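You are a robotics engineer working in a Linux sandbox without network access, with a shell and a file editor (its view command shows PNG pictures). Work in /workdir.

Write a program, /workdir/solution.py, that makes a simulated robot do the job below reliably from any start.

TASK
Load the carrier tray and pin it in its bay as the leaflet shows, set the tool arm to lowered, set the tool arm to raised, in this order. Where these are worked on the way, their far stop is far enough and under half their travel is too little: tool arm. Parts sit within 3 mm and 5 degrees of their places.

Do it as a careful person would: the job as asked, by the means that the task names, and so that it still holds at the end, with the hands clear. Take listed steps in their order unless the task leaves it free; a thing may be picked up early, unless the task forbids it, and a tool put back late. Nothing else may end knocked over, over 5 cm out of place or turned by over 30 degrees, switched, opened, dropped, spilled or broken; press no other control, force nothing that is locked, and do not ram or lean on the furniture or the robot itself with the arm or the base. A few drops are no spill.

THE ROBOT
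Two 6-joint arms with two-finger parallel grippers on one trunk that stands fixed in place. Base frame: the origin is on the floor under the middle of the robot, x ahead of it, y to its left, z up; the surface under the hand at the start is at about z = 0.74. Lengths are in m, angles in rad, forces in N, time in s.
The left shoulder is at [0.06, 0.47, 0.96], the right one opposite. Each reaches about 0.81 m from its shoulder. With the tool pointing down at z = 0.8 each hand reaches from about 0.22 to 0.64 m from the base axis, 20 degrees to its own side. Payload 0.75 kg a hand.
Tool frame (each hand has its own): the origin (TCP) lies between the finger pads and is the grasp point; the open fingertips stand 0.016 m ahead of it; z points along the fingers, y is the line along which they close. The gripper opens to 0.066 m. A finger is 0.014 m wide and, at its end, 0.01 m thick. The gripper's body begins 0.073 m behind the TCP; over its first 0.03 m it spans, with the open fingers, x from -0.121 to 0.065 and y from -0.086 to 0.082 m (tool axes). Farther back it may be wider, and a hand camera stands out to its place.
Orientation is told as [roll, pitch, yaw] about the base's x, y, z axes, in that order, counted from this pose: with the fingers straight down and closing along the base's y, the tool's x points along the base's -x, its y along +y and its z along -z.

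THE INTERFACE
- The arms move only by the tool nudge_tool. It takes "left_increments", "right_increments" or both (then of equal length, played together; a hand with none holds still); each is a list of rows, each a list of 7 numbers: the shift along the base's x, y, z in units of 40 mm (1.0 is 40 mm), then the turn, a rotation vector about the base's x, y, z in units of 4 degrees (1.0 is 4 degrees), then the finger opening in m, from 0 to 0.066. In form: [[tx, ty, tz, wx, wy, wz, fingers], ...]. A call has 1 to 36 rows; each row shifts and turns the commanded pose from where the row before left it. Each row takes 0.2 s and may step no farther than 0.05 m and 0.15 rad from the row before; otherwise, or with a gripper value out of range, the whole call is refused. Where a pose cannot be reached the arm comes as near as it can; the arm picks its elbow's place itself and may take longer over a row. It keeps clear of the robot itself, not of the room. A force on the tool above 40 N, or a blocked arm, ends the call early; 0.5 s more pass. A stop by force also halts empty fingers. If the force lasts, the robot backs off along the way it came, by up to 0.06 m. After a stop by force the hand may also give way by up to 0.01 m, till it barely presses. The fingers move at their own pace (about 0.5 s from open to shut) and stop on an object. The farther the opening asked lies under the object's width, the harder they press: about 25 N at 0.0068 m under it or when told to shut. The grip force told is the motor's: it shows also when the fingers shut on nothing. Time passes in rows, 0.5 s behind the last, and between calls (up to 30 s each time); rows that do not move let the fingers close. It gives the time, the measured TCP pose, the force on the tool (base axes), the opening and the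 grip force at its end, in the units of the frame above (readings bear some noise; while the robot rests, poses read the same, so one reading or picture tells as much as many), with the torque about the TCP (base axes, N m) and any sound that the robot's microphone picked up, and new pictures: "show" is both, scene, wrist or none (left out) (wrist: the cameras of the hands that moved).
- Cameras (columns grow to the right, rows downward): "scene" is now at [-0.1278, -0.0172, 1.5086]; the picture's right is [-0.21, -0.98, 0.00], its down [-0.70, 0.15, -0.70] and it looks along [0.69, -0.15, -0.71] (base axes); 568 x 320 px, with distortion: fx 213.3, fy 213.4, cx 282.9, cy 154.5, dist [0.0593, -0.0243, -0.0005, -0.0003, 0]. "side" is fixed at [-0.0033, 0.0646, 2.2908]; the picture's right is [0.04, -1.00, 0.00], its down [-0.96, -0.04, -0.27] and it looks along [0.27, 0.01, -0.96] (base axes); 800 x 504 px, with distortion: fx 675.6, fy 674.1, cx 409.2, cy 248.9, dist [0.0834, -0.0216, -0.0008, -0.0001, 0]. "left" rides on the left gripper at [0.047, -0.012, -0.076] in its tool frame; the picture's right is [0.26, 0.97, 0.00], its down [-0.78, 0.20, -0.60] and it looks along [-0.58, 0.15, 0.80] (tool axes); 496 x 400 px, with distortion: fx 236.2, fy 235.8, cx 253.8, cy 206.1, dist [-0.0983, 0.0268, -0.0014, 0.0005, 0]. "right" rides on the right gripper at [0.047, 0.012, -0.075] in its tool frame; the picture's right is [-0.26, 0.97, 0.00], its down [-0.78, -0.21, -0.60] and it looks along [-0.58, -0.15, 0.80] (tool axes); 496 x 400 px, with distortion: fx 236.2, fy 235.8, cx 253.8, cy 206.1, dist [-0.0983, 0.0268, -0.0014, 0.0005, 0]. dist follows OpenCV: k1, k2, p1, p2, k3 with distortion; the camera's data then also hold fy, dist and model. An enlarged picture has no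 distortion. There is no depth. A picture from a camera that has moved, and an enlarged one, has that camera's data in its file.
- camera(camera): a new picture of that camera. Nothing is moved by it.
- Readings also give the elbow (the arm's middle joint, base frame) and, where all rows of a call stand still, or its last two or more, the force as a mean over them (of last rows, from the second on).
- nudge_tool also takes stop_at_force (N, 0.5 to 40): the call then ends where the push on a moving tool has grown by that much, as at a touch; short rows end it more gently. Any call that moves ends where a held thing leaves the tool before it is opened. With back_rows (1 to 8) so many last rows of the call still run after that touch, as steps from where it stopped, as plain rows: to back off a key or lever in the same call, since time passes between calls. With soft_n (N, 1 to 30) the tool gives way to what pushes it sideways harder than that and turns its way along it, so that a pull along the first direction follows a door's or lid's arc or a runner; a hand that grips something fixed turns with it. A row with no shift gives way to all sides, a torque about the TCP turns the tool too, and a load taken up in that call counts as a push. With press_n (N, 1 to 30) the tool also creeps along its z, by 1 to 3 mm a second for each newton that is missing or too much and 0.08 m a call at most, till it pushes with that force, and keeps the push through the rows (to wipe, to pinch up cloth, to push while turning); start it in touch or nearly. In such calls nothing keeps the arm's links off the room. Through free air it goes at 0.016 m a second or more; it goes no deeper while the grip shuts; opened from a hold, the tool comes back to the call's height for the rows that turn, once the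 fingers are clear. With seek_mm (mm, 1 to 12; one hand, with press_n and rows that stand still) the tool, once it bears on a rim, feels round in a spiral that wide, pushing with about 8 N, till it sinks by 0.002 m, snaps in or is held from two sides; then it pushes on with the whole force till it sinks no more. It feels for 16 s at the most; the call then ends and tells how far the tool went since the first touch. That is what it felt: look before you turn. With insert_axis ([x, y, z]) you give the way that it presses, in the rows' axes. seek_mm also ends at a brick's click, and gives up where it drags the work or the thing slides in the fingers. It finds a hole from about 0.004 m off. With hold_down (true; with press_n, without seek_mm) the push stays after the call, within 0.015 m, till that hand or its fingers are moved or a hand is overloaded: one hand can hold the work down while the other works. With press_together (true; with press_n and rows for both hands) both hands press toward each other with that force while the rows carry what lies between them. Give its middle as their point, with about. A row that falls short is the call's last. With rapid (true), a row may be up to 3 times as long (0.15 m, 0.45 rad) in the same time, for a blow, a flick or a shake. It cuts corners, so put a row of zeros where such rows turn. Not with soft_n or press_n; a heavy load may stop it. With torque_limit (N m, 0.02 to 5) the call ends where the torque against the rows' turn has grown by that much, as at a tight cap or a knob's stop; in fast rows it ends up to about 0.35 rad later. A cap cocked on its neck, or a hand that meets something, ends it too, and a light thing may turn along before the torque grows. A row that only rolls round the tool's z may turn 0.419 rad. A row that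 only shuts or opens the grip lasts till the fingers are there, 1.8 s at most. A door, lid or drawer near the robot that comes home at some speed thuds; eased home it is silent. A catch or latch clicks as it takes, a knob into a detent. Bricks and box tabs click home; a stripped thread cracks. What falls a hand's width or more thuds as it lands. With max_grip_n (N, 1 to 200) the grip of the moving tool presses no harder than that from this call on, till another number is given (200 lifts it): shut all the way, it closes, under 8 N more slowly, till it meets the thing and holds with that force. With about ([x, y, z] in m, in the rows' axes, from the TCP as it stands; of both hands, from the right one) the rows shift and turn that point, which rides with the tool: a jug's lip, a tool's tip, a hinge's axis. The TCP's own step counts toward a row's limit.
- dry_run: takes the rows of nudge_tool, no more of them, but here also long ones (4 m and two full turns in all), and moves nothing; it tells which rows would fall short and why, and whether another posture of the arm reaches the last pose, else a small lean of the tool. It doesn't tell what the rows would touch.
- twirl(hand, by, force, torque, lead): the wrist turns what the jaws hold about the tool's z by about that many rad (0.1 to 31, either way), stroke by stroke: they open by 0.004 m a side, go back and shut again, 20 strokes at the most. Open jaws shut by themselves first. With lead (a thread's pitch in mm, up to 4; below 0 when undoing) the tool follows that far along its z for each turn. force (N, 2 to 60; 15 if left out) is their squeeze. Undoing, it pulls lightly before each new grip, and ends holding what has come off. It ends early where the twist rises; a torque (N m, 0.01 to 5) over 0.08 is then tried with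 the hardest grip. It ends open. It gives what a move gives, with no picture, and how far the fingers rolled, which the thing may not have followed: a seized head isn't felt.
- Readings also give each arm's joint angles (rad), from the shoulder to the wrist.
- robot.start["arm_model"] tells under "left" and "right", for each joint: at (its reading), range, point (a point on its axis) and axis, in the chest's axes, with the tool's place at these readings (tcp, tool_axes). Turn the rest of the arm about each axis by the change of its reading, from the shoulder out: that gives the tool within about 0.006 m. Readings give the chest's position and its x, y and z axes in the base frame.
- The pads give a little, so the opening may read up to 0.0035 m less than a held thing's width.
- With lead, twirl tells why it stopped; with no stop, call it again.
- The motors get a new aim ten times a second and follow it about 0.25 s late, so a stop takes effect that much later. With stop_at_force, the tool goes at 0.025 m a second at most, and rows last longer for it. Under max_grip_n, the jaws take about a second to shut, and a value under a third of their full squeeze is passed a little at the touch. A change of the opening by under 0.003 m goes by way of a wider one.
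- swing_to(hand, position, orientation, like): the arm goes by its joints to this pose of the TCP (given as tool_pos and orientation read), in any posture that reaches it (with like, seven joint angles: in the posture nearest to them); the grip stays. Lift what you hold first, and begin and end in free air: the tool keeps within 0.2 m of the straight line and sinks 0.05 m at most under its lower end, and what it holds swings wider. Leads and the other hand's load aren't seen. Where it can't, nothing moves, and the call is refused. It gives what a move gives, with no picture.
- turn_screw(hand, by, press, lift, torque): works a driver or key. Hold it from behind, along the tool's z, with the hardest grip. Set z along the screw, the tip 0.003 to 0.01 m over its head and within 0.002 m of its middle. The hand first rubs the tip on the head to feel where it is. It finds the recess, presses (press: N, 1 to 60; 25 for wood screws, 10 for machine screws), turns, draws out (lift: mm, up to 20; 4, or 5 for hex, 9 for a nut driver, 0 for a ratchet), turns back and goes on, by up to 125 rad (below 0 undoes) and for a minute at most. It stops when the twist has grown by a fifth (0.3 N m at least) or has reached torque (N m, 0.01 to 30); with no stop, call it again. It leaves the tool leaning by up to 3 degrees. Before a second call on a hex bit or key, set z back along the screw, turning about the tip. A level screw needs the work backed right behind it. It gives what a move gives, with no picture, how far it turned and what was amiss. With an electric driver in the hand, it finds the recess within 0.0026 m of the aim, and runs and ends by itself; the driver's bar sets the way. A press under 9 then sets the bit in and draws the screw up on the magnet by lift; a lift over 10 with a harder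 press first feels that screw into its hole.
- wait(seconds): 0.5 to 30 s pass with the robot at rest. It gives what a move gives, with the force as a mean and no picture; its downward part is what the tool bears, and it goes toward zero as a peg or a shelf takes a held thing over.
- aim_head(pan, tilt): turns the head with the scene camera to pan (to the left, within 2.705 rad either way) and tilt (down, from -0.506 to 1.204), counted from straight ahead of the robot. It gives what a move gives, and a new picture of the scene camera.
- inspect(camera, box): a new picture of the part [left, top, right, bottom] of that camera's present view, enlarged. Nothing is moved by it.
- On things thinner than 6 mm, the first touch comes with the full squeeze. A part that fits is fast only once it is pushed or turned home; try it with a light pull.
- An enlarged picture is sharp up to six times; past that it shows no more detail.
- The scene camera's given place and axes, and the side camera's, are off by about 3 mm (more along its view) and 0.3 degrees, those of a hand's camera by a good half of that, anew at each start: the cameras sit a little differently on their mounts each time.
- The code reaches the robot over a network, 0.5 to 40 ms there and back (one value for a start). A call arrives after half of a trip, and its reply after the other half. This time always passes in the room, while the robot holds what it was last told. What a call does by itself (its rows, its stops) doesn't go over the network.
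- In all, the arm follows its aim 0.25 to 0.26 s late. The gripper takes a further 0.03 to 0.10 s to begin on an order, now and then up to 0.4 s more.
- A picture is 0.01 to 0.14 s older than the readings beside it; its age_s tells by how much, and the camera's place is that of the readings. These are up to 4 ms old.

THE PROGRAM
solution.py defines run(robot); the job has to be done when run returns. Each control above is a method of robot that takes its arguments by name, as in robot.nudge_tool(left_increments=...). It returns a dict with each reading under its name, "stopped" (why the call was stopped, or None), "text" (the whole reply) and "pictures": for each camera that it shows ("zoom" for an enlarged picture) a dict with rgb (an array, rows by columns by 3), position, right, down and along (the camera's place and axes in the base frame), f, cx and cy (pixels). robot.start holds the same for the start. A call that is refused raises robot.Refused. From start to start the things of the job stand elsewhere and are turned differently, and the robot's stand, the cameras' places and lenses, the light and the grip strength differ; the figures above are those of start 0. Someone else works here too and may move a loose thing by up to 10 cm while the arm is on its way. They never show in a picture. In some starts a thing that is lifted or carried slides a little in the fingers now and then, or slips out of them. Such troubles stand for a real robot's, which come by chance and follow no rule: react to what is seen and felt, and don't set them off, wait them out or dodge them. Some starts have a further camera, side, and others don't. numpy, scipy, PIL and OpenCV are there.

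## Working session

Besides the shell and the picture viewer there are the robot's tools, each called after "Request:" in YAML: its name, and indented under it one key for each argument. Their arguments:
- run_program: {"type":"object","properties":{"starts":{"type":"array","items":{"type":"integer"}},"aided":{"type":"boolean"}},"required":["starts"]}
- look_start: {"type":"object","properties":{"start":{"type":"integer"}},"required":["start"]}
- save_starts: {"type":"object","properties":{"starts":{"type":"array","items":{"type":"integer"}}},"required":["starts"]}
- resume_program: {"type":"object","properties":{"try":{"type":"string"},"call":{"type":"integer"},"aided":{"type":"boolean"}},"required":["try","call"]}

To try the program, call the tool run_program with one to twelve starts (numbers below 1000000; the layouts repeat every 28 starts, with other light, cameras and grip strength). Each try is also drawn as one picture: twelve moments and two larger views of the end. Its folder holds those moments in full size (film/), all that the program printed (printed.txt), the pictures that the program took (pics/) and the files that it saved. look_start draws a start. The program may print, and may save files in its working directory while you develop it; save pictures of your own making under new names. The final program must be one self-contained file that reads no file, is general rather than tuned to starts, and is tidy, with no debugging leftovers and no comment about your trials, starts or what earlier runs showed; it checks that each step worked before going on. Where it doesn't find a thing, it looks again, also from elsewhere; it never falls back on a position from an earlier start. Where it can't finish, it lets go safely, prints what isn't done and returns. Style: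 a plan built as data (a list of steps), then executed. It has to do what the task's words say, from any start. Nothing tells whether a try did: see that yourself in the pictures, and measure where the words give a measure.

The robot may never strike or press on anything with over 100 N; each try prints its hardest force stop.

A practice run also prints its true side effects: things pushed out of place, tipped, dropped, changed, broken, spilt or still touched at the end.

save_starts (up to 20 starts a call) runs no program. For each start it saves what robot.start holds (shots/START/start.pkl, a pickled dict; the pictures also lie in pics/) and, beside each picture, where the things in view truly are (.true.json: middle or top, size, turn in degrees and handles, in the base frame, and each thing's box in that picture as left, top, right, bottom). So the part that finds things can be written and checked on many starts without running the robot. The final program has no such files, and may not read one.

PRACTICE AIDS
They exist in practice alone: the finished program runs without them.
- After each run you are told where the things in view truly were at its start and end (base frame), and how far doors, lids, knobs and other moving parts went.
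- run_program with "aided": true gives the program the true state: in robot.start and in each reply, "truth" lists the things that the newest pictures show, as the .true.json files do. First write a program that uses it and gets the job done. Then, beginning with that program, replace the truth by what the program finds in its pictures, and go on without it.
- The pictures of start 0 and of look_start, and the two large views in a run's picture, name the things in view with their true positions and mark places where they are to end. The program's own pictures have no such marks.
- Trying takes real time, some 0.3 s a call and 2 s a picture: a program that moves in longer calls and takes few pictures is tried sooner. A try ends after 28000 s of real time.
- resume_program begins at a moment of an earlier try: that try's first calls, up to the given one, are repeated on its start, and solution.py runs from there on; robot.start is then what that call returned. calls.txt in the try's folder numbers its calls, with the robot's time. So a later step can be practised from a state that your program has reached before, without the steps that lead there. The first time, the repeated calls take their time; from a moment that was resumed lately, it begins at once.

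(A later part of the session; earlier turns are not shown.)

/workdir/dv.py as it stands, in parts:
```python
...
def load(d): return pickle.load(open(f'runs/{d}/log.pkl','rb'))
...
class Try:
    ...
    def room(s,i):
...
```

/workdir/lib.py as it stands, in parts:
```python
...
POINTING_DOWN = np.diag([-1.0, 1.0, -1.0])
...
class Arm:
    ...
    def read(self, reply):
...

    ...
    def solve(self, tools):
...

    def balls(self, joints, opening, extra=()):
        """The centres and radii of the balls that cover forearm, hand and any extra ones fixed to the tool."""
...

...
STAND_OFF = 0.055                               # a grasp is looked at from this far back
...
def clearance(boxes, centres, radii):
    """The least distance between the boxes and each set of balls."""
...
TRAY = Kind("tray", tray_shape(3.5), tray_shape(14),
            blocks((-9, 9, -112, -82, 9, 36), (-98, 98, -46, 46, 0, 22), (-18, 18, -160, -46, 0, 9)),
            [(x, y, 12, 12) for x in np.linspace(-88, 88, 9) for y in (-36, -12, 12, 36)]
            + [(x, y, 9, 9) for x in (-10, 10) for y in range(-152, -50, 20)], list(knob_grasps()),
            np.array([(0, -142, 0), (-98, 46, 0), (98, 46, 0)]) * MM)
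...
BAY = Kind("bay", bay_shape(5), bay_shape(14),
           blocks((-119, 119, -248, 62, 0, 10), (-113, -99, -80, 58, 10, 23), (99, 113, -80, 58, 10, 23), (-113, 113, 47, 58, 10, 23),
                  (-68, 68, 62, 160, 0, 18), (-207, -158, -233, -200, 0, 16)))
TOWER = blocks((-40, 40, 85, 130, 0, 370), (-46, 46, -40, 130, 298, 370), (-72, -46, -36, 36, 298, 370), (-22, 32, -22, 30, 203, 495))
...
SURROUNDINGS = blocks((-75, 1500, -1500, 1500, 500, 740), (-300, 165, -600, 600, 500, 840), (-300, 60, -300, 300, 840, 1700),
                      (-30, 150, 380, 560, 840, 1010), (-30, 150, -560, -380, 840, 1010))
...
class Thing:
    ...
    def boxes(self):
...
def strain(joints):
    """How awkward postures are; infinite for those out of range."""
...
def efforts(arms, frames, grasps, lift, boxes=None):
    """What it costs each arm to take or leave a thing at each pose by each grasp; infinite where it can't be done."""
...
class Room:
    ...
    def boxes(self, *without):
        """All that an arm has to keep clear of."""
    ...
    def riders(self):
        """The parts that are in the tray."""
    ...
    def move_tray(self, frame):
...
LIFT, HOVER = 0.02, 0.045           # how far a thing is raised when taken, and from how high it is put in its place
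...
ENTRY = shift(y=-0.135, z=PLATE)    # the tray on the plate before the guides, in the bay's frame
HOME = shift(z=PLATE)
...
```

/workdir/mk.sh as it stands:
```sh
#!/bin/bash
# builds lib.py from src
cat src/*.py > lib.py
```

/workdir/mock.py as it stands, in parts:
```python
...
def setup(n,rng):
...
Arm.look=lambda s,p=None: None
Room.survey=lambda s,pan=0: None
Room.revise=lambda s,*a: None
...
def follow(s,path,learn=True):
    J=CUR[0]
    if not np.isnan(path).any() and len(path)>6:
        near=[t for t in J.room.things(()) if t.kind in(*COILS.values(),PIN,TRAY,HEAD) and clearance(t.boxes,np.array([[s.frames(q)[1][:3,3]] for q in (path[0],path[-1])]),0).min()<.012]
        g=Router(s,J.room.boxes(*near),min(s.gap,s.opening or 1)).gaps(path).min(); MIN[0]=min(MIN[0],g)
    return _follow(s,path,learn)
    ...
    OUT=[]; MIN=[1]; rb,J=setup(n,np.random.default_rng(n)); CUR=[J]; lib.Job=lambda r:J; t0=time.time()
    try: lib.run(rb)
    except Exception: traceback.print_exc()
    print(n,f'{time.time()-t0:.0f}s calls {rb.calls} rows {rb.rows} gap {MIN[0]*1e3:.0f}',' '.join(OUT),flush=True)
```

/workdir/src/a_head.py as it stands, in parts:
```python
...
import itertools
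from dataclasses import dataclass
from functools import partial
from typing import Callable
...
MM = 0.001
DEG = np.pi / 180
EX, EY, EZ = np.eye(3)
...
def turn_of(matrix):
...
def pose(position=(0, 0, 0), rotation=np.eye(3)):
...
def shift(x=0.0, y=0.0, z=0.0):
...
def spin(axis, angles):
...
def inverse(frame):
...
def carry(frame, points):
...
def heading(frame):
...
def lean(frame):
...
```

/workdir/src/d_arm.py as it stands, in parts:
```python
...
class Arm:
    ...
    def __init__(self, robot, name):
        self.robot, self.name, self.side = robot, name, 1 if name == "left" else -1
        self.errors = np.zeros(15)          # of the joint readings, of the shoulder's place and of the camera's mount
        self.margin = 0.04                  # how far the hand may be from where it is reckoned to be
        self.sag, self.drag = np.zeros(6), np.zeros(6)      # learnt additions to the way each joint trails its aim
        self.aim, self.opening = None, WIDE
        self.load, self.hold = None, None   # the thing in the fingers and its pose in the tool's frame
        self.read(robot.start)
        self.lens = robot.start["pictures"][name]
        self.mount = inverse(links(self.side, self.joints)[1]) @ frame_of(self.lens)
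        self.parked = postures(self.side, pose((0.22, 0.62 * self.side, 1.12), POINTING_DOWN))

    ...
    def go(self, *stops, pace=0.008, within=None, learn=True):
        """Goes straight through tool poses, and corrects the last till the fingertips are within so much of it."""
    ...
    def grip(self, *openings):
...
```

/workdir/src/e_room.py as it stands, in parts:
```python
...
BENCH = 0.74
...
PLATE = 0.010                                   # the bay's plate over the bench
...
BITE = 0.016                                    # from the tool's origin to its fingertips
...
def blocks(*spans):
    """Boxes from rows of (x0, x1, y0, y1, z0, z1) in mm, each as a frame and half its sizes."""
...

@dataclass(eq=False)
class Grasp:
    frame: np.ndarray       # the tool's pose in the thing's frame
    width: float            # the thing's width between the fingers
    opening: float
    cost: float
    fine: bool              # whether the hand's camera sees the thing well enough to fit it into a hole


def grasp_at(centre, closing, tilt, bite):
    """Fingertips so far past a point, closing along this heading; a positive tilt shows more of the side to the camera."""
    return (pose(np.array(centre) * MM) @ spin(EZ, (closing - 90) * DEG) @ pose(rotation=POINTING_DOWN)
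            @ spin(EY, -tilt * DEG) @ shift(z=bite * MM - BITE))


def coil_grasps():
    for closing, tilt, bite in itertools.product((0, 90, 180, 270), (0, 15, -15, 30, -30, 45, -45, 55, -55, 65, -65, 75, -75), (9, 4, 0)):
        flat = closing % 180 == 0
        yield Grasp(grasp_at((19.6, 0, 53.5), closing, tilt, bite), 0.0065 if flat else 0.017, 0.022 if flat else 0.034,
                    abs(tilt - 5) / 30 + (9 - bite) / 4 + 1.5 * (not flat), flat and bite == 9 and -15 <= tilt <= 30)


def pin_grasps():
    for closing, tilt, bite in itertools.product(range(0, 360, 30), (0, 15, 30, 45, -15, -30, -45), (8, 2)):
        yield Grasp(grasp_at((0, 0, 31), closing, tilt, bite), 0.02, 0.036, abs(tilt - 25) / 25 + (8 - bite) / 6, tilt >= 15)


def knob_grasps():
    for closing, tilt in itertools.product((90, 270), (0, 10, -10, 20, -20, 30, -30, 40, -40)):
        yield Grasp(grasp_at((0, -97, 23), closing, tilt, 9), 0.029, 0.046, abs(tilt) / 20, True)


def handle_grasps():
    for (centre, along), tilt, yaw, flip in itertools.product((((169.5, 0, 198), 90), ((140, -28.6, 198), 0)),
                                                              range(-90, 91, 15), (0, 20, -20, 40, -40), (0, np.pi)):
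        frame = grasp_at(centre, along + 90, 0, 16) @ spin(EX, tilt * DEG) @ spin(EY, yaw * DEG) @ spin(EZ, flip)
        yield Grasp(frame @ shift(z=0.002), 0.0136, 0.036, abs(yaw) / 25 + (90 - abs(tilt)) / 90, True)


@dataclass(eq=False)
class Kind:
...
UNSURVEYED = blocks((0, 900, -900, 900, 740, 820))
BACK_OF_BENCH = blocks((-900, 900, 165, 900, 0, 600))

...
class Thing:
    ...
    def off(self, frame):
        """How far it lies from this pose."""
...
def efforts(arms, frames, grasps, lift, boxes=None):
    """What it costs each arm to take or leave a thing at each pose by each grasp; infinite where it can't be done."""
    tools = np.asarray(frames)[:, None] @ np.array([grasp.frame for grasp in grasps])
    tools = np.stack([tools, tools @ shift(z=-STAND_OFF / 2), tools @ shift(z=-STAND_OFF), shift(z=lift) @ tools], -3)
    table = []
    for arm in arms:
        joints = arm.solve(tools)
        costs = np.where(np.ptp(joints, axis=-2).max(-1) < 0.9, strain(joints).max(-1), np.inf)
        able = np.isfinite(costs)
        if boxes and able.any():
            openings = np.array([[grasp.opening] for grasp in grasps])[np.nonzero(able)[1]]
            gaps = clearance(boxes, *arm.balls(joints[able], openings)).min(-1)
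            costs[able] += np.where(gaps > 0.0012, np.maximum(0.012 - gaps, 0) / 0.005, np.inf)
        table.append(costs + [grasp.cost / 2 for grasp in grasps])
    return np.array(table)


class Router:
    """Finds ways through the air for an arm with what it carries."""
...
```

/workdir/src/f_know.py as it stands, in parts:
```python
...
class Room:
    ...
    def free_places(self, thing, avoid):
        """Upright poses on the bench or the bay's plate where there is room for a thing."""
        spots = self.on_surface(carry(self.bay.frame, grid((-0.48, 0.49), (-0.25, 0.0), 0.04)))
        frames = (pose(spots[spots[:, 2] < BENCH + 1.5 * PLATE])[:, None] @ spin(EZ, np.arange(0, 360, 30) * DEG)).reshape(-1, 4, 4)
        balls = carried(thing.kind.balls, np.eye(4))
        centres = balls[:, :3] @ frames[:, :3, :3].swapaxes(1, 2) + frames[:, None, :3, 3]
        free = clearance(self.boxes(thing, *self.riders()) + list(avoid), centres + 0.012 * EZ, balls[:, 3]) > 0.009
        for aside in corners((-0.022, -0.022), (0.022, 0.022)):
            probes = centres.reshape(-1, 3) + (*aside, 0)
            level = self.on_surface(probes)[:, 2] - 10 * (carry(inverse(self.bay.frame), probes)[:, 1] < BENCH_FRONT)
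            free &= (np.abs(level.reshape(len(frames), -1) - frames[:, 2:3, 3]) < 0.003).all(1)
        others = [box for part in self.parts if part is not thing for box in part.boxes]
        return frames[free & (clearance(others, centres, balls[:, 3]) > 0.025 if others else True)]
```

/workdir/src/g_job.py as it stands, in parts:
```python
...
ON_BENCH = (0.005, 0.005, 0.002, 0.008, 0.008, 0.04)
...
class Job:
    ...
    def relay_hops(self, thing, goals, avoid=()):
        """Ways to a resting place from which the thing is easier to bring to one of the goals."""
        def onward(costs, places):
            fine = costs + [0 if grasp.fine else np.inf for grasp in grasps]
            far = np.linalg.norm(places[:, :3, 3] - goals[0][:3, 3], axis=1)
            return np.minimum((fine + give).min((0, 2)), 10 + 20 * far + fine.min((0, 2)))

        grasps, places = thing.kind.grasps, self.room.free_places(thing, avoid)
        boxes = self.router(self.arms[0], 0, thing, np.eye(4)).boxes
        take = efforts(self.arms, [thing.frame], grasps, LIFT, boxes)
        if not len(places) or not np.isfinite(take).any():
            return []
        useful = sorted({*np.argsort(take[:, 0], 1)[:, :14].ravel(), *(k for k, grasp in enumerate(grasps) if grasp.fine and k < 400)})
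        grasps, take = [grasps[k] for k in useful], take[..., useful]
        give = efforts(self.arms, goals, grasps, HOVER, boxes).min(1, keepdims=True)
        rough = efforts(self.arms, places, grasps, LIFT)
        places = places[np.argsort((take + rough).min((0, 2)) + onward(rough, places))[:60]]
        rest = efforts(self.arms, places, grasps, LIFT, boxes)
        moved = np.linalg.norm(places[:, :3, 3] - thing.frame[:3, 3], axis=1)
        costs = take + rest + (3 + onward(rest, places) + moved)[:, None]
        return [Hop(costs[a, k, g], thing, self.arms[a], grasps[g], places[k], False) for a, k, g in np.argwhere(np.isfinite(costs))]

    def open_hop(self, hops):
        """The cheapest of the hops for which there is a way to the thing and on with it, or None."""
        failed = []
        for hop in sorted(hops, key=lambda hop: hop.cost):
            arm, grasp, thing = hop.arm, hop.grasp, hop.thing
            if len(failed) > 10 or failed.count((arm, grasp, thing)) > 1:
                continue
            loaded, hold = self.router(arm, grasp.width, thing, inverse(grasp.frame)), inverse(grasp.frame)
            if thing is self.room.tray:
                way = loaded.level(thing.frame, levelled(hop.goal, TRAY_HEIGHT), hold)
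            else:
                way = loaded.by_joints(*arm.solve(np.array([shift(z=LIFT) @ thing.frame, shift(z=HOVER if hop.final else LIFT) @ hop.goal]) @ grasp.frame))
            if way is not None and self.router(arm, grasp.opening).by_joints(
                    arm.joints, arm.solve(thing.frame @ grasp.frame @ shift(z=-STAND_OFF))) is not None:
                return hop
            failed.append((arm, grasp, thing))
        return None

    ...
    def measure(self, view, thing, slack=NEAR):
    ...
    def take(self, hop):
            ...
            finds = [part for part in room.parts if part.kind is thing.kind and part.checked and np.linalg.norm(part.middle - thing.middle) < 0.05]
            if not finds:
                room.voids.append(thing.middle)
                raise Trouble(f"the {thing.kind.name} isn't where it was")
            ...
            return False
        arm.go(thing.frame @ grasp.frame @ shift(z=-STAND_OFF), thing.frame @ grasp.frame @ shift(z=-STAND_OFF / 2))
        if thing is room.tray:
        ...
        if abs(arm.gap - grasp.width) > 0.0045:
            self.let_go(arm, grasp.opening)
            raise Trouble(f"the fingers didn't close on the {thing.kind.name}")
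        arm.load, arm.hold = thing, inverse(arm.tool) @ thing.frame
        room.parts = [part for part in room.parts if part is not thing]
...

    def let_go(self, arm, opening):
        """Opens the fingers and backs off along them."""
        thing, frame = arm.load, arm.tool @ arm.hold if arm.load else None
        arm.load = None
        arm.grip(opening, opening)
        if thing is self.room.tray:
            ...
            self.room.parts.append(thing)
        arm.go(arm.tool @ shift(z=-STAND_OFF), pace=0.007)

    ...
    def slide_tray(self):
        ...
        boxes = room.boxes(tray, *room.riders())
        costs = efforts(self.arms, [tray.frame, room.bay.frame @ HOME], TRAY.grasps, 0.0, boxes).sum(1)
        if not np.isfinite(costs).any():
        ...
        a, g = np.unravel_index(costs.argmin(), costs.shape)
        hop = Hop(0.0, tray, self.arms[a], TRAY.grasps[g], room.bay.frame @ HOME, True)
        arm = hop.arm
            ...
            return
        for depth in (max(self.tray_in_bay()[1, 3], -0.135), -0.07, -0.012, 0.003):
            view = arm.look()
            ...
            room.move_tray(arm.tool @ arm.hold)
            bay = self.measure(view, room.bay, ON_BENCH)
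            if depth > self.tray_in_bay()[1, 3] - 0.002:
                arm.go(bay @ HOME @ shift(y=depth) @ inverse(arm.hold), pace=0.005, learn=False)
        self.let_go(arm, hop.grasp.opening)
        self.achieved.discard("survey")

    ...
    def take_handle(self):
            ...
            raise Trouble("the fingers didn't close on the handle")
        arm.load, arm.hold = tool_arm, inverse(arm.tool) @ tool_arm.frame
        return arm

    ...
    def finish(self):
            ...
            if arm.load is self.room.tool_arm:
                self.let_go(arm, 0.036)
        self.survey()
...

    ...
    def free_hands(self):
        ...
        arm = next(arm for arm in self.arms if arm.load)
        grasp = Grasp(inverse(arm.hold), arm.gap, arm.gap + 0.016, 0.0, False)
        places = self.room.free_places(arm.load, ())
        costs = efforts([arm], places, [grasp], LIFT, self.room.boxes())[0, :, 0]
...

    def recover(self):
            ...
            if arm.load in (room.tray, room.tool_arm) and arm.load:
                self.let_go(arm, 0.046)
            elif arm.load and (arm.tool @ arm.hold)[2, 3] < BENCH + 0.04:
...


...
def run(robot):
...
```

```bash
cd /workdir; cat > t20.py <<'E'
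from mock import *
for n in (0,1):
  rb,J=setup(n,np.random.default_rng(n)); R=J.room; R.parts=[]; boxes=R.boxes(R.tray)
  for a in R.arms:
    for g in TRAY.grasps:
        o=[]
        for F in (R.bay.frame@ENTRY,R.bay.frame@HOME):
            q=a.solve(F@g.frame)
            if np.isfinite(strain(q)):
                c,r=a.balls(q,g.opening); d=np.array([[clearance([b],c[k][None],r[k]) for k in range(len(r))] for b in boxes]); i,k=np.unravel_index(d.argmin(),d.shape)
                o.append(f'{strain(q):.1f} gap {d.min()*1e3:.0f} box{i} ball{k}')
            else: o.append('-')
        if o[1]!='-': print(n,a.name,turn_of(g.frame@inverse(pose(rotation=POINTING_DOWN)))/DEG,o)
print(len(SURROUNDINGS),len(TOWER),len(BAY.boxes))
E
timeout 100 python3 t20.py
```

```text
0 left [0. 0. 0.] ['0.0 gap 14 box10 ball5', '0.8 gap 14 box10 ball5']
0 left [  0. -10.   0.] ['0.0 gap 14 box10 ball5', '0.0 gap 14 box10 ball5']
0 left [  0. -20.   0.] ['0.1 gap 14 box10 ball5', '0.0 gap 14 box10 ball5']
0 left [  0. -30.   0.] ['0.5 gap 14 box10 ball5', '0.1 gap 14 box10 ball5']
0 left [  0. -40.   0.] ['0.7 gap 14 box10 ball5', '0.2 gap 14 box10 ball5']
0 left [  0.   0. 180.] ['0.0 gap 14 box10 ball6', '0.8 gap 14 box10 ball5']
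0 left [-15.69   0.   179.32] ['0.0 gap 14 box10 ball8', '0.0 gap 14 box10 ball7']
0 left [-31.26   0.   177.27] ['0.1 gap 14 box10 ball8', '0.0 gap 14 box10 ball7']
0 left [-46.59   0.   173.87] ['0.5 gap 14 box10 ball8', '0.1 gap 14 box10 ball7']
0 left [-61.56   0.   169.14] ['0.7 gap 11 box15 ball44', '0.2 gap 14 box10 ball7']
0 right [0. 0. 0.] ['0.0 gap 14 box10 ball5', '0.8 gap 14 box10 ball5']
0 right [ 0. 10.  0.] ['0.0 gap 14 box10 ball7', '0.0 gap 14 box10 ball7']
0 right [ 0. 20.  0.] ['0.1 gap 14 box10 ball7', '0.0 gap 14 box10 ball7']
0 right [ 0. 30.  0.] ['0.5 gap 14 box10 ball7', '0.1 gap 14 box10 ball7']
0 right [ 0. 40.  0.] ['0.7 gap 14 box10 ball7', '0.2 gap 14 box10 ball7']
0 right [  0.   0. 180.] ['0.0 gap 14 box10 ball6', '0.8 gap 14 box10 ball5']
0 right [ 15.69  -0.   179.32] ['0.0 gap 14 box10 ball6', '0.0 gap 14 box10 ball5']
0 right [ 31.26  -0.   177.27] ['0.1 gap 14 box10 ball6', '0.0 gap 14 box10 ball5']
0 right [ 46.59  -0.   173.87] ['0.5 gap 14 box10 ball6', '0.1 gap 14 box10 ball5']
0 right [ 61.56  -0.   169.14] ['0.7 gap 14 box10 ball6', '0.2 gap 14 box10 ball5']
1 left [  0. -30.   0.] ['0.1 gap 14 box10 ball5', '0.9 gap 14 box10 ball5']
1 left [  0. -40.   0.] ['0.6 gap 14 box10 ball5', '0.3 gap 14 box10 ball5']
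1 left [-46.59   0.   173.87] ['0.1 gap 14 box10 ball8', '0.9 gap 14 box10 ball7']
1 left [-61.56   0.   169.14] ['0.6 gap 11 box15 ball44', '0.3 gap 14 box10 ball7']
1 right [0. 0. 0.] ['0.0 gap 14 box10 ball5', '0.0 gap 14 box10 ball5']
1 right [  0. -10.   0.] ['0.0 gap 14 box10 ball5', '0.0 gap 14 box10 ball5']
1 right [ 0. 10.  0.] ['0.0 gap 14 box10 ball7', '0.0 gap 14 box10 ball7']
1 right [  0. -20.   0.] ['0.0 gap 14 box10 ball5', '0.1 gap 14 box10 ball5']
1 right [ 0. 20.  0.] ['0.3 gap 14 box10 ball7', '0.1 gap 14 box10 ball7']
1 right [  0. -30.   0.] ['0.0 gap 14 box10 ball5', '1.4 gap 14 box10 ball5']
1 right [ 0. 30.  0.] ['0.7 gap 14 box10 ball7', '0.1 gap 14 box10 ball7']
1 right [ 0. 40.  0.] ['0.4 gap 14 box10 ball7', '0.2 gap 14 box10 ball7']
1 right [  0.   0. 180.] ['0.0 gap 14 box10 ball6', '0.0 gap 14 box10 ball5']
1 right [ 15.69  -0.   179.32] ['0.0 gap 14 box10 ball6', '0.0 gap 14 box10 ball5']
1 right [-15.69   0.   179.32] ['0.0 gap 14 box10 ball8', '0.0 gap 14 box10 ball7']
1 right [ 31.26  -0.   177.27] ['0.3 gap 14 box10 ball6', '0.1 gap 14 box10 ball5']
1 right [-31.26   0.   177.27] ['0.0 gap 14 box10 ball8', '0.1 gap 14 box10 ball7']
1 right [ 46.59  -0.   173.87] ['0.7 gap 14 box10 ball6', '0.1 gap 14 box10 ball5']
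1 right [-46.59   0.   173.87] ['0.0 gap 14 box10 ball8', '1.4 gap 14 box10 ball7']
1 right [ 61.56  -0.   169.14] ['0.4 gap 14 box10 ball6', '0.2 gap 14 box10 ball5']
5 4 6
```

```bash
cd /workdir; python3 - <<'E'
p='src/e_room.py'; s=open(p).read()
s=s.replace('''def handle_grasps():''','''SLIDING_GRASPS = [Grasp(grasp_at((0, -97, 25), closing, tilt, 7), 0.017, 0.036, abs(tilt + 20) / 40, True)
                  for closing in (0, 180) for tilt in (45, 55, -10, -20, -30, -40)]


def handle_grasps():''')
open(p,'w').write(s)
p='src/g_job.py'; s=open(p).read()
s=s.replace("[tray.frame, room.bay.frame @ HOME], TRAY.grasps, 0.0","[tray.frame, room.bay.frame @ HOME], SLIDING_GRASPS, 0.0").replace("self.arms[a], TRAY.grasps[g], room.bay","self.arms[a], SLIDING_GRASPS[g], room.bay")
s=s.replace("-0.07, -0.012, 0.003):","-0.07, -0.012, 0.006):")
s=s.replace('''            bay = self.measure(view, room.bay, ON_BENCH)
''','''            try:
                bay = self.measure(view, room.bay, (0.001, 0.001, 0.001, 0.005, 0.005, 0.005))
            except Trouble:
                bay = room.bay.frame
''')
open(p,'w').write(s)
s=open('mock.py').read()
s=s.replace("        g=Router(s,J.room.boxes(*near)","        near+=J.room.riders() if s.load is J.room.tray else []\n        g=Router(s,J.room.boxes(*near)")
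s=s.replace("Room.survey=lambda s,pan=0: None","""def _sv(s,pan=0):
    l=inverse(s.bay.frame)@s.tray.frame
    if abs(l[0,3])<.01 and l[1,3]>0: s.move_tray(s.bay.frame@HOME)
Room.survey=_sv""")
s=s.replace("    try: lib.run(rb)\n","    import io,contextlib; buf=io.StringIO()\n    try:\n        with contextlib.redirect_stdout(buf): lib.run(rb)\n")
s=s.replace("' '.join(OUT),flush=True)","' '.join(OUT),*[l[:70] for l in dict.fromkeys(buf.getvalue().split('\\n'))],flush=True)")
open('mock.py','w').write(s)
E
./mk.sh; export OMP_NUM_THREADS=1 OPENBLAS_NUM_THREADS=1; (timeout 560 python3 mock.py "range(0,14)" > o1.txt 2>&1 &  timeout 560 python3 mock.py "range(14,28)" > o2.txt 2>&1; wait); cat o1.txt o2.txt | cut -c1-330
```

```text
0 24s calls 150 rows 1770 gap 4 bluL0/0 blaL0/15 redL1/15 redR>9/55 redL1/0 blaR>7/30 blaL1/0 bluR>5/0 bluL1/0 pinR>4/30 traL0/0 slide the tray home: neither hand can slide the tray Not done: slide the tray home, pin the tray, lower the tool arm, raise 
1 23s calls 177 rows 2070 gap 4 redL1/30 bluR>4/0 bluL0/0 blaR>4/0 blaL0/0 bluR>4/0 bluL0/0 redR>7/45 redL1/0 blaR>8/30 blaL1/0 pinR>4/30 traL1/10 slide the tray home: neither hand can slide the tray Not done: slide the tray home, pin the tray, lower the tool arm, raise 
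2 15s calls 137 rows 1578 gap 3 blaR>4/0 blaL0/0 redR>9/45 redL0/0 blaR>4/0 blaL0/0 bluR>5/45 bluL0/0 bluR>12/55 bluL1/0 load coil 6: there is no way to get at the red coil Not done: load coil 6, clear the tray's way, bring the tray to the bay 
3 21s calls 125 rows 1438 gap 8 blaL1/15 redR>4/0 redL0/0 redR>5/0 redL1/0 bluR>5/45 bluL0/0 bluR>8/45 bluL1/0 load coil 6: there is no way to get at the black coil Not done: load coil 6, clear the tray's way, bring the tray to the bay 
4 21s calls 183 rows 2088 gap 4 bluL0/0 blaL1/30 redL1/15 redR>7/15 redL1/0 bluR>6/30 bluL1/0 blaR>6/30 blaL1/0 pinR>4/30 traL0/0 traL0/10 pinR2/30 handler 75 
5 132s calls 154 rows 1793 gap 12 bluL0/0 redR>4/0 redL0/0 bluR>3/0 bluL0/0 redL>5/45 redL0/0 blaR>4/15 blaL0/0 blaR>7/55 blaL1/0 bring the tray to the bay: there is no way to get at the tray Not done: bring the tray to the bay, check the load, slide the tray ho 
6 21s calls 180 rows 2047 gap 5 blaL0/0 blaL1/30 bluL>5/55 bluL0/0 redL>9/65 redL1/0 redR>7/55 redL1/0 bluR>5/0 bluL1/0 traL0/0 traL0/10 pinL1/30 handler 75 
7 17s calls 112 rows 1251 gap 10 redL>6/65 redL0/0 blaR>4/0 blaL0/0 redR>3/0 redL0/0 bluR>5/15 bluL0/0 load coil 5: there is no way to get at the black coil Not done: load coil 5, load coil 6, clear the tray's way, bring the tr 
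8 17s calls 122 rows 1363 gap 5 redL1/30 blaR>8/30 blaL0/0 bluL>8/55 bluL0/0 bluR>7/30 bluL1/0 redR>8/30 redL1/0 load coil 6: there is no way to get at the black coil Not done: load coil 6, clear the tray's way, bring the tray to the bay 
9 30s calls 174 rows 2037 gap 4 bluL1/15 blaR>4/0 blaL0/0 redR>8/55 redL0/0 blaR>4/0 blaL0/0 bluR>5/30 bluL0/0 redR>6/15 redL1/0 traL0/0 traL0/10 pin the tray: there is no way to get at the pin Not done: pin the tray, lower the tool arm, raise the tool arm, withdr 
10 14s calls 102 rows 1099 gap 7 redL0/0 blaL2/0 bluR>4/0 bluL0/0 bluL>5/45 bluL0/0 redR>4/0 redL0/0 load coil 6: there is no way to get at the black coil Not done: load coil 6, clear the tray's way, bring the tray to the bay 
11 23s calls 125 rows 1413 gap 9 blaL0/0 redR>3/0 redL0/0 bluR>4/0 bluL0/0 blaR>4/0 blaL0/0 redR>7/30 redL1/0 load coil 6: there is no way to get at the blue coil Not done: load coil 6, clear the tray's way, bring the tray to the bay 
12 21s calls 162 rows 1918 gap 4 redL0/15 blaL>6/65 blaL0/0 bluR>4/0 bluL0/0 bluR>8/30 bluL1/0 redR>8/45 redL1/0 blaR>4/0 blaL0/0 traL1/10 slide the tray home: neither hand can slide the tray Not done: slide the tray home, pin the tray, lower the tool arm, raise 
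13 153s calls 133 rows 1514 gap 4 blaL0/0 blaL0/0 bluL1/15 redR>13/75 redL1/0 bluR>5/30 bluL0/0 redR>5/0 redL1/0 traL>3/0 bring the tray to the bay: there is no way to get at the tray Not done: bring the tray to the bay, check the load, slide the tray ho 
14 17s calls 116 rows 1253 gap 10 bluL0/0 bluL>5/30 bluL0/0 redR>4/15 redL0/0 redR>4/0 redL0/15 blaL>7/45 blaL0/0 load coil 6: there is no way to get at the black coil Not done: load coil 6, clear the tray's way, bring the tray to the bay 
15 24s calls 197 rows 2302 gap 4 blaL0/0 bluL0/15 bluR>4/0 bluL0/0 redR>6/30 redL0/0 blaL>6/65 blaL0/0 redR>5/0 redL1/0 pinR>4/30 traL0/0 traL0/10 pinR2/30 handler 75 
16 29s calls 216 rows 2494 gap 4 bluL>5/45 bluL0/0 bluR>6/65 bluL0/0 blaR>4/0 blaL0/0 blaR>5/0 blaL1/0 redR>5/0 redL1/0 redR>6/30 redL1/0 pinL>6/30 traL0/0 traL0/10 pinR2/30 handler 75 
17 137s calls 260 rows 2848 gap 4 redR>3/0 redL0/0 bluR>5/30 bluL0/0 bluR>10/55 bluL2/15 blaR>6/55 blaL0/0 redR>4/0 redL0/15 blaL>6/30 blaL1/0 traL>3/0 traL>3/0 traL>3/0 traL>3/0 traL>3/0 traL>3/0 traL>3/0 traL>3/0 traL>3/0 Not done: bring the tray to the bay, check the load, slide the tray ho 
18 17s calls 125 rows 1440 gap 4 bluL2/0 blaR>5/30 blaL0/0 blaR>5/0 blaL1/0 bluR>4/0 bluL0/0 redR>5/0 redL1/0 load coil 6: there is no way to get at the red coil Not done: load coil 6, clear the tray's way, bring the tray to the bay 
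19 20s calls 154 rows 1800 gap 4 blaL0/0 blaL2/30 redR>11/55 redL1/0 bluR>5/45 bluL0/0 redR>5/0 redL1/0 bluR>5/0 bluL1/0 traL0/0 slide the tray home: neither hand can slide the tray Not done: slide the tray home, pin the tray, lower the tool arm, raise 
20 22s calls 183 rows 2073 gap 4 bluL1/30 blaL2/30 redR>6/65 redL0/0 bluR>3/0 bluL0/0 blaR>6/45 blaL0/0 redL>9/65 redL1/0 traL0/0 traL0/10 pinL1/30 handler 75 
21 15s calls 116 rows 1244 gap 12 blaL0/0 bluR>4/0 bluL0/0 redL>5/55 redL0/0 blaR>4/0 blaL0/0 redR>5/15 redL1/0 load coil 6: there is no way to get at the blue coil Not done: load coil 6, clear the tray's way, bring the tray to the bay 
22 32s calls 211 rows 2571 gap 3 bluL0/15 redR>7/65 redL0/0 blaR>4/0 blaL0/0 redR>8/45 redL0/0 bluR>4/0 bluL1/30 blaR>12/55 blaL0/15 pinR>4/30 traL0/0 traL0/10 pinR2/30 handler 75 
23 34s calls 212 rows 2453 gap 2 bluL1/30 blaR>4/0 blaL0/0 blaR>5/30 blaL0/0 redR>13/65 redL1/0 redR>6/30 redL1/0 bluR>6/65 bluL0/0 pinR>7/30 traL1/10 traR0/10 pinR1/30 handler 90 
24 20s calls 122 rows 1380 gap 12 redL1/0 redR>3/0 redL0/0 blaR>6/45 blaL0/0 blaL>6/55 blaL0/0 bluR>4/0 bluL0/0 load coil 6: there is no way to get at the blue coil Not done: load coil 6, clear the tray's way, bring the tray to the bay 
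25 34s calls 221 rows 2527 gap 4 blaR>4/15 blaL0/0 redR>4/15 redL0/0 bluR>6/45 bluL0/0 redR>5/0 redL1/0 blaR>6/65 blaL0/0 bluR>5/0 bluL1/0 pinR>4/30 traL0/0 traL0/10 pinR2/30 handler 75 
26 22s calls 160 rows 1771 gap 4 blaL0/0 blaR>5/30 blaL0/0 bluR>3/0 bluL0/0 bluL>8/55 bluL0/0 redR>5/0 redL1/0 redR>7/45 redL1/0 traL0/0 slide the tray home: neither hand can slide the tray Not done: slide the tray home, pin the tray, lower the tool arm, raise 
27 28s calls 194 rows 2178 gap 4 redL0/0 redL0/0 bluR>4/0 bluL0/0 blaR>3/0 blaL0/0 bluR>5/15 bluL1/0 blaL>8/30 blaL1/0 pinR>4/30 traL0/0 traL0/10 pinR2/30 handler 75 
```

```bash
cd /workdir; cat > t21.py <<'E'
from mock import *
names=['bench','stand','trunk','sh','sh','col','house','house2','ram','back','plate','gl','gr','gb','foot','holder','rack','leaf','handle','head','feel','top','knob','body','tongue']
for n in range(28):
  rb,J=setup(n,np.random.default_rng(n)); R=J.room; P=R.parts; R.parts=[]; boxes=R.boxes()
  for p in P:
    e=efforts(R.arms,[p.frame],p.kind.grasps,LIFT,boxes)
    if e.min()>4:
        l=inverse(R.bay.frame)@p.frame; print(n,p.kind.name[-4:],'bayx',R.bay.frame[:2,3],'at',(l[:3,3]*1e3).round(),'ring',(carry(l,p.kind.marks[0])*1e3).round(),round(heading(l)/DEG),round(lean(l)/DEG),'best %.1f'%e.min(),end=' ')
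        o=[]
        for a in R.arms:
          for g in p.kind.grasps:
            T=p.frame@g.frame; q=a.solve(np.array([T,T@shift(z=-STAND_OFF),shift(z=LIFT)@T]))
            if np.isfinite(strain(q)).all():
                c,r=a.balls(q,g.opening); d=np.array([clearance([b],c,r) for b in boxes]); i,k=np.unravel_index(d.argmin(),d.shape); o.append((round(d.min()*1e3),names[i],k,a.name[0],round(180-lean(T)/DEG)))
        print(len(o),sorted(o)[::-1][:2])
E
timeout 500 python3 t21.py | sed 's/np.int64//g'
```

```text
2 coil bayx [ 0.56 -0.05] at [136. -85.  10.] ring [ 145. -139.    5.] -150 95 best 4.7 33 [(4, 'bench', (0), 'r', 20), (4, 'bench', (0), 'r', 20)]
2 coil bayx [ 0.56 -0.05] at [21. 24. 10.] ring [32. 40. 61.] 55 0 best inf 30 [(-9, 'head', (2), 'r', 65), (-10, 'bench', (0), 'r', 65)]
3 coil bayx [0.51 0.  ] at [25. 29. 10.] ring [41. 41. 61.] 36 0 best inf 28 [(-16, 'gr', (0), 'r', 65), (-20, 'gr', (0), 'r', 65)]
7 coil bayx [0.51 0.  ] at [194. -70.   3.] ring [143. -51.   9.] -132 84 best inf 3 [(-42, 'handle', (2), 'r', 9), (-42, 'handle', (2), 'r', 9)]
7 coil bayx [0.51 0.  ] at [164.  82.   0.] ring [162. 101.  51.] 96 0 best inf 46 [(-16, 'bench', (0), 'r', 65), (-18, 'bench', (0), 'r', 65)]
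8 coil bayx [0.51 0.  ] at [162.  89.   0.] ring [142.  90.  51.] 176 0 best inf 66 [(-9, 'back', (0), 'r', 75), (-9, 'back', (0), 'r', 75)]
9 pin bayx [0.56 0.05] at [-235.   56.   10.] ring [-206.   47.   10.] 72 90 best inf 8 [(-5, 'bench', (0), 'l', 52), (-5, 'bench', (0), 'l', 52)]
10 coil bayx [0.56 0.05] at [ 181. -169.    3.] ring [ 137. -137.    9.] -148 84 best inf 6 [(-1, 'plate', (0), 'r', 9), (-2, 'plate', (0), 'r', 9)]
11 coil bayx [0.51 0.  ] at [-2.  5. 10.] ring [-14.  20.  61.] 129 0 best inf 30 [(-14, 'gl', (0), 'l', 65), (-18, 'gl', (0), 'l', 65)]
13 coil bayx [0.56 0.05] at [ 17. -20.  10.] ring [ 5. -5. 61.] 129 0 best 5.1 30 [(7, 'head', (0), 'r', 75), (4, 'head', (0), 'r', 75)]
14 coil bayx [0.56 0.05] at [185.  29.   0.] ring [170.  17.  51.] -141 0 best inf 9 [(-28, 'handle', (2), 'r', 15), (-29, 'handle', (2), 'r', 15)]
18 coil bayx [0.51 0.  ] at [43. 32. 10.] ring [26. 41. 61.] 152 0 best inf 58 [(-11, 'handle', (2), 'r', 65), (-13, 'handle', (2), 'r', 65)]
21 coil bayx [0.56 0.05] at [16. 16. 10.] ring [21. 35. 61.] 75 0 best inf 26 [(-13, 'head', (0), 'l', 75), (-17, 'head', (0), 'l', 75)]
22 coil bayx [0.56 0.05] at [180. -45.   0.] ring [170. -28.  51.] 119 0 best 5.5 51 [(3, 'handle', (0), 'r', 55), (0, 'handle', (2), 'r', 45)]
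24 coil bayx [0.51 0.  ] at [146.  58.   0.] ring [155.  40.  51.] -64 0 best inf 48 [(-1, 'handle', (2), 'r', 30), (-2, 'handle', (2), 'r', 30)]
```

```bash
cd /workdir; python3 - <<'E'
p='src/e_room.py'; s=open(p).read()
old=s[s.index("@dataclass(eq=False)\nclass Grasp:"):s.index("def handle_grasps():")]
s=s.replace(old,'''@dataclass(eq=False)
class Grasp:
    frame: np.ndarray       # the tool's pose in the thing's frame
    width: float            # the thing's width between the fingers
    opening: float
    cost: float
    fine: bool = False      # whether it is fit for putting the thing in its final place
    retreat: np.ndarray = None      # the way off the thing, in its frame; straight back along the fingers if not given

    def back(self, share=1.0):
        """The tool's pose in the thing's frame, so far along the way off it."""
        return pose(share * (-STAND_OFF * self.frame[:3, 2] if self.retreat is None else self.retreat)) @ self.frame


def grasp_at(centre, closing, tilt, bite):
    """Fingertips so far past a point, closing along this heading; a positive tilt leans the hand to its camera's side."""
    return (pose(np.array(centre) * MM) @ spin(EZ, (closing - 90) * DEG) @ pose(rotation=POINTING_DOWN)
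            @ spin(EY, -tilt * DEG) @ shift(z=bite * MM - BITE))


def both_ways(*angles):
    return sorted({sign * angle for angle in angles for sign in (1, -1)})


def coil_grasps():
    """By the ring's faces, by its edges, by the ends of the bar and by its sides. Tilts past 60 degrees serve a lying coil."""
    for closing, tilt, bite in itertools.product((0, 180), both_ways(0, 15, 30, 45, 55, 65, 85, 105), (9, 4, 1)):
        yield Grasp(grasp_at((19.6, 0, 53.5), closing, tilt, bite), 0.0065, 0.022,
                    min(abs(tilt - 5), 60) / 30 + (9 - bite) / 4, bite == 9 and -15 <= tilt <= 30)
    for closing, tilt in itertools.product((90, 270), both_ways(0, 15, 30, 45, 55, 65)):
        yield Grasp(grasp_at((19.6, 0, 53.5), closing, tilt, 7), 0.017, 0.034, 1.5 + abs(tilt - 5) / 30)
    for closing, tilt in itertools.product((0, 180), both_ways(20, 30, 40, 50, 60, 85, 100)):
        yield Grasp(grasp_at((0, 0, 6), closing, tilt, 1 if abs(tilt) > 60 else -1), 0.046, 0.06, 3.5)
    for side, end, tilt in itertools.product((1, -1), (1, -1), (30, 40, 50, 60)):
        if end < 0 or tilt > 30:
            yield Grasp(grasp_at((13 * end, 0, 7), 180 - 90 * side, -side * end * tilt, 0), 0.0076, 0.022, 3.0)


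def pin_grasps():
    for closing, tilt in itertools.product(range(0, 360, 30), both_ways(0, 15, 30, 45)):
        yield Grasp(grasp_at((0, 0, 31), closing, tilt, 8), 0.02, 0.036, abs(tilt - 25) / 25, tilt >= 15)
    for closing, tilt in itertools.product((0, 180), both_ways(45, 55, 70, 90, 110)):
        yield Grasp(grasp_at((0, 0, 30), closing, tilt, 3), 0.02, 0.036, 1.5, tilt in (45, 55))


def knob_grasps():
    for closing, tilt in itertools.product((90, 270), both_ways(0, 10, 20, 30, 40)):
        yield Grasp(grasp_at((0, -97, 23), closing, tilt, 9), 0.029, 0.046, abs(tilt) / 20, True)


def sliding_grasps():
    """Grasps of the knob that can be left without rising into the tool arm's head."""
    for grasp, side in itertools.product(knob_grasps(), (1, -1)):
        if side * grasp.frame[0, 2] < 0.01:
            yield replace(grasp, retreat=np.array([0.04 * side, 0, 0.01]))
    for closing, tilt in itertools.product((0, 180), (0, -10, -20, -30)):
        yield Grasp(grasp_at((0, -97, 25), closing, tilt, 7), 0.017, 0.036, 0.5, True, np.array([0, -0.04, 0.02]))


''')
s=s.replace('''    tools = np.asarray(frames)[:, None] @ np.array([grasp.frame for grasp in grasps])
    tools = np.stack([tools, tools @ shift(z=-STAND_OFF / 2), tools @ shift(z=-STAND_OFF), shift(z=lift) @ tools], -3)
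''','''    tools = np.asarray(frames)[:, None, None] @ np.array([[grasp.back(share) for share in (0, 0.5, 1, 0)] for grasp in grasps])
    tools[:, :, -1, 2, 3] += lift
''')
s=s.replace("BACK_OF_BENCH = blocks((-900, 900, 165, 900, 0, 600))","BACK_OF_BENCH = blocks((-900, 900, 260, 900, 0, 700), (290, 900, 140, 260, 0, 130))")
open(p,'w').write(s)
p='src/a_head.py'; s=open(p).read()
s=s.replace("from dataclasses import dataclass\n","from dataclasses import dataclass, replace\n")
open(p,'w').write(s)
p='src/f_know.py'; s=open(p).read()
s=s.replace('''"""Upright poses on the bench or the bay's plate where there is room for a thing."""''','''"""Poses on the bench or the bay's plate where there is room for a thing: upright, or lying if it lies now."""''')
s=s.replace('''        frames = (pose(spots[spots[:, 2] < BENCH + 1.5 * PLATE])[:, None] @ spin(EZ, np.arange(0, 360, 30) * DEG)).reshape(-1, 4, 4)
''','''        attitudes = [spin(EZ, np.arange(0, 360, 30) * DEG)]
        attitudes += [rest[::5] for rest in thing.kind.rests[1:] if rest[0, 2, :3] @ thing.frame[2, :3] > 0.8]
        spots = spots[spots[:, 2] < BENCH + 1.5 * PLATE]
        frames, levels = (pose(spots)[:, None] @ np.vstack(attitudes)).reshape(-1, 4, 4), spots[:, 2:].repeat(sum(map(len, attitudes)), 0)
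''')
s=s.replace("- frames[:, 2:3, 3]) < 0.003)","- levels) < 0.003)").replace("centres + 0.012 * EZ, balls[:, 3]) > 0.009","centres + 0.016 * EZ, balls[:, 3]) > 0.009")
open(p,'w').write(s)
p='src/g_job.py'; s=open(p).read()
s=s.replace("grasp.frame @ shift(z=-STAND_OFF / 2)","grasp.back(0.5)").replace("grasp.frame @ shift(z=-STAND_OFF)","grasp.back()")
s=s.replace('''            return np.minimum((fine + give).min((0, 2)), 10 + 20 * far + fine.min((0, 2)))
''','''            raising = costs + [0 if lean(grasp.frame) > 120 * DEG else np.inf for grasp in grasps]
            return np.min([(fine + give).min((0, 2)), 10 + 20 * far + fine.min((0, 2)), 12 + 20 * far + raising.min((0, 2))], axis=0)
''')
s=s.replace("*(k for k, grasp in enumerate(grasps) if grasp.fine and k < 400)})","*(k for k, grasp in enumerate(grasps) if grasp.fine or abs(lean(grasp.frame) / DEG - 130) < 6)})")
s=s.replace('''    def let_go(self, arm, opening):
        """Opens the fingers and backs off along them."""''','''    def let_go(self, arm, grasp):
        """Opens the fingers and backs off."""''')
s=s.replace("arm.grip(opening, opening)","arm.grip(grasp.opening, grasp.opening)").replace("self.let_go(arm, grasp.opening)","self.let_go(arm, grasp)").replace("self.let_go(arm, hop.grasp.opening)","self.let_go(arm, hop.grasp)")
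s=s.replace("arm.go(arm.tool @ shift(z=-STAND_OFF), pace=0.007)","arm.go(arm.tool @ inverse(grasp.frame) @ grasp.back(), pace=0.007)")
s=s.replace("self.let_go(arm, 0.036)","self.let_go(arm, arm.grasp)").replace("self.let_go(arm, 0.046)","self.let_go(arm, arm.grasp)")
s=s.replace("arm.load, arm.hold = thing, inverse(arm.tool) @ thing.frame","arm.load, arm.grasp, arm.hold = thing, grasp, inverse(arm.tool) @ thing.frame")
s=s.replace("arm.load, arm.hold = tool_arm, inverse","arm.load, arm.grasp, arm.hold = tool_arm, grasp, inverse")
s=s.replace("        grasp = Grasp(inverse(arm.hold), arm.gap, arm.gap + 0.016, 0.0, False)\n","        grasp = replace(arm.grasp, frame=inverse(arm.hold))\n        arm.load.frame = arm.grasp.source\n" if 0 else "        grasp = replace(arm.grasp, frame=inverse(arm.hold))\n")
s=s.replace('''        costs = efforts(self.arms, [tray.frame, room.bay.frame @ HOME], SLIDING_GRASPS''','''        grasps = list(sliding_grasps())
        costs = efforts(self.arms, [tray.frame, room.bay.frame @ HOME], grasps''').replace("SLIDING_GRASPS[g]","grasps[g]")
open(p,'w').write(s)
p='src/d_arm.py'; s=open(p).read()
s=s.replace("self.load, self.hold = None, None   # the thing in the fingers and its pose in the tool's frame","self.load = self.grasp = self.hold = None       # the thing in the fingers, how it was taken, its pose in the tool's frame")
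open(p,'w').write(s)
E
./mk.sh; sed -i "s/'ram','back',/'ram','back','bin',/; s/T@shift(z=-STAND_OFF)/p.frame@g.back()/" t21.py; timeout 500 python3 t21.py | sed 's/np.int64//g'
```

```text
2 coil bayx [ 0.56 -0.05] at [21. 24. 10.] ring [32. 40. 61.] 55 0 best inf 42 [(-9, 'head', (2), 'r', 65), (-10, 'bench', (0), 'r', 65)]
3 coil bayx [0.51 0.  ] at [25. 29. 10.] ring [41. 41. 61.] 36 0 best inf 28 [(-17, 'gr', (0), 'r', 65), (-20, 'gr', (0), 'r', 65)]
6 coil bayx [0.56 0.05] at [209. 120.   0.] ring [200. 103.  51.] -117 0 best inf 20 [(-6, 'bin', (0), 'r', 65), (-7, 'bin', (0), 'r', 65)]
8 pin bayx [0.51 0.  ] at [-88. -99.  20.] ring [-118. -100.   20.] -88 90 best inf 56 [(0, 'gl', (0), 'l', 45), (0, 'gl', (0), 'l', 35)]
10 coil bayx [0.56 0.05] at [ 181. -169.    3.] ring [ 137. -137.    9.] -148 84 best inf 18 [(0, 'plate', (0), 'r', 21), (0, 'plate', (0), 'r', 21)]
11 coil bayx [0.51 0.  ] at [-2.  5. 10.] ring [-14.  20.  61.] 129 0 best inf 26 [(-15, 'gl', (0), 'l', 65), (-18, 'gl', (0), 'l', 65)]
18 coil bayx [0.51 0.  ] at [43. 32. 10.] ring [26. 41. 61.] 152 0 best inf 50 [(-11, 'head', (2), 'l', 85), (-11, 'bench', (0), 'r', 50)]
19 coil bayx [0.51 0.  ] at [172.  15.   0.] ring [155.   6.  51.] -152 0 best 4.7 47 [(2, 'bin', (1), 'r', 50), (-2, 'bin', (1), 'r', 55)]
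21 coil bayx [0.56 0.05] at [16. 16. 10.] ring [21. 35. 61.] 75 0 best inf 14 [(-2, 'feel', (2), 'l', 40), (-15, 'head', (2), 'l', 60)]
23 coil bayx [ 0.56 -0.05] at [91. 20. 10.] ring [93.  1. 61.] -84 0 best inf 54 [(-5, 'head', (0), 'r', 65), (-5, 'gr', (0), 'r', 40)]
24 coil bayx [0.51 0.  ] at [146.  58.   0.] ring [155.  40.  51.] -64 0 best inf 34 [(-3, 'bin', (0), 'r', 30), (-5, 'bin', (0), 'r', 30)]
```

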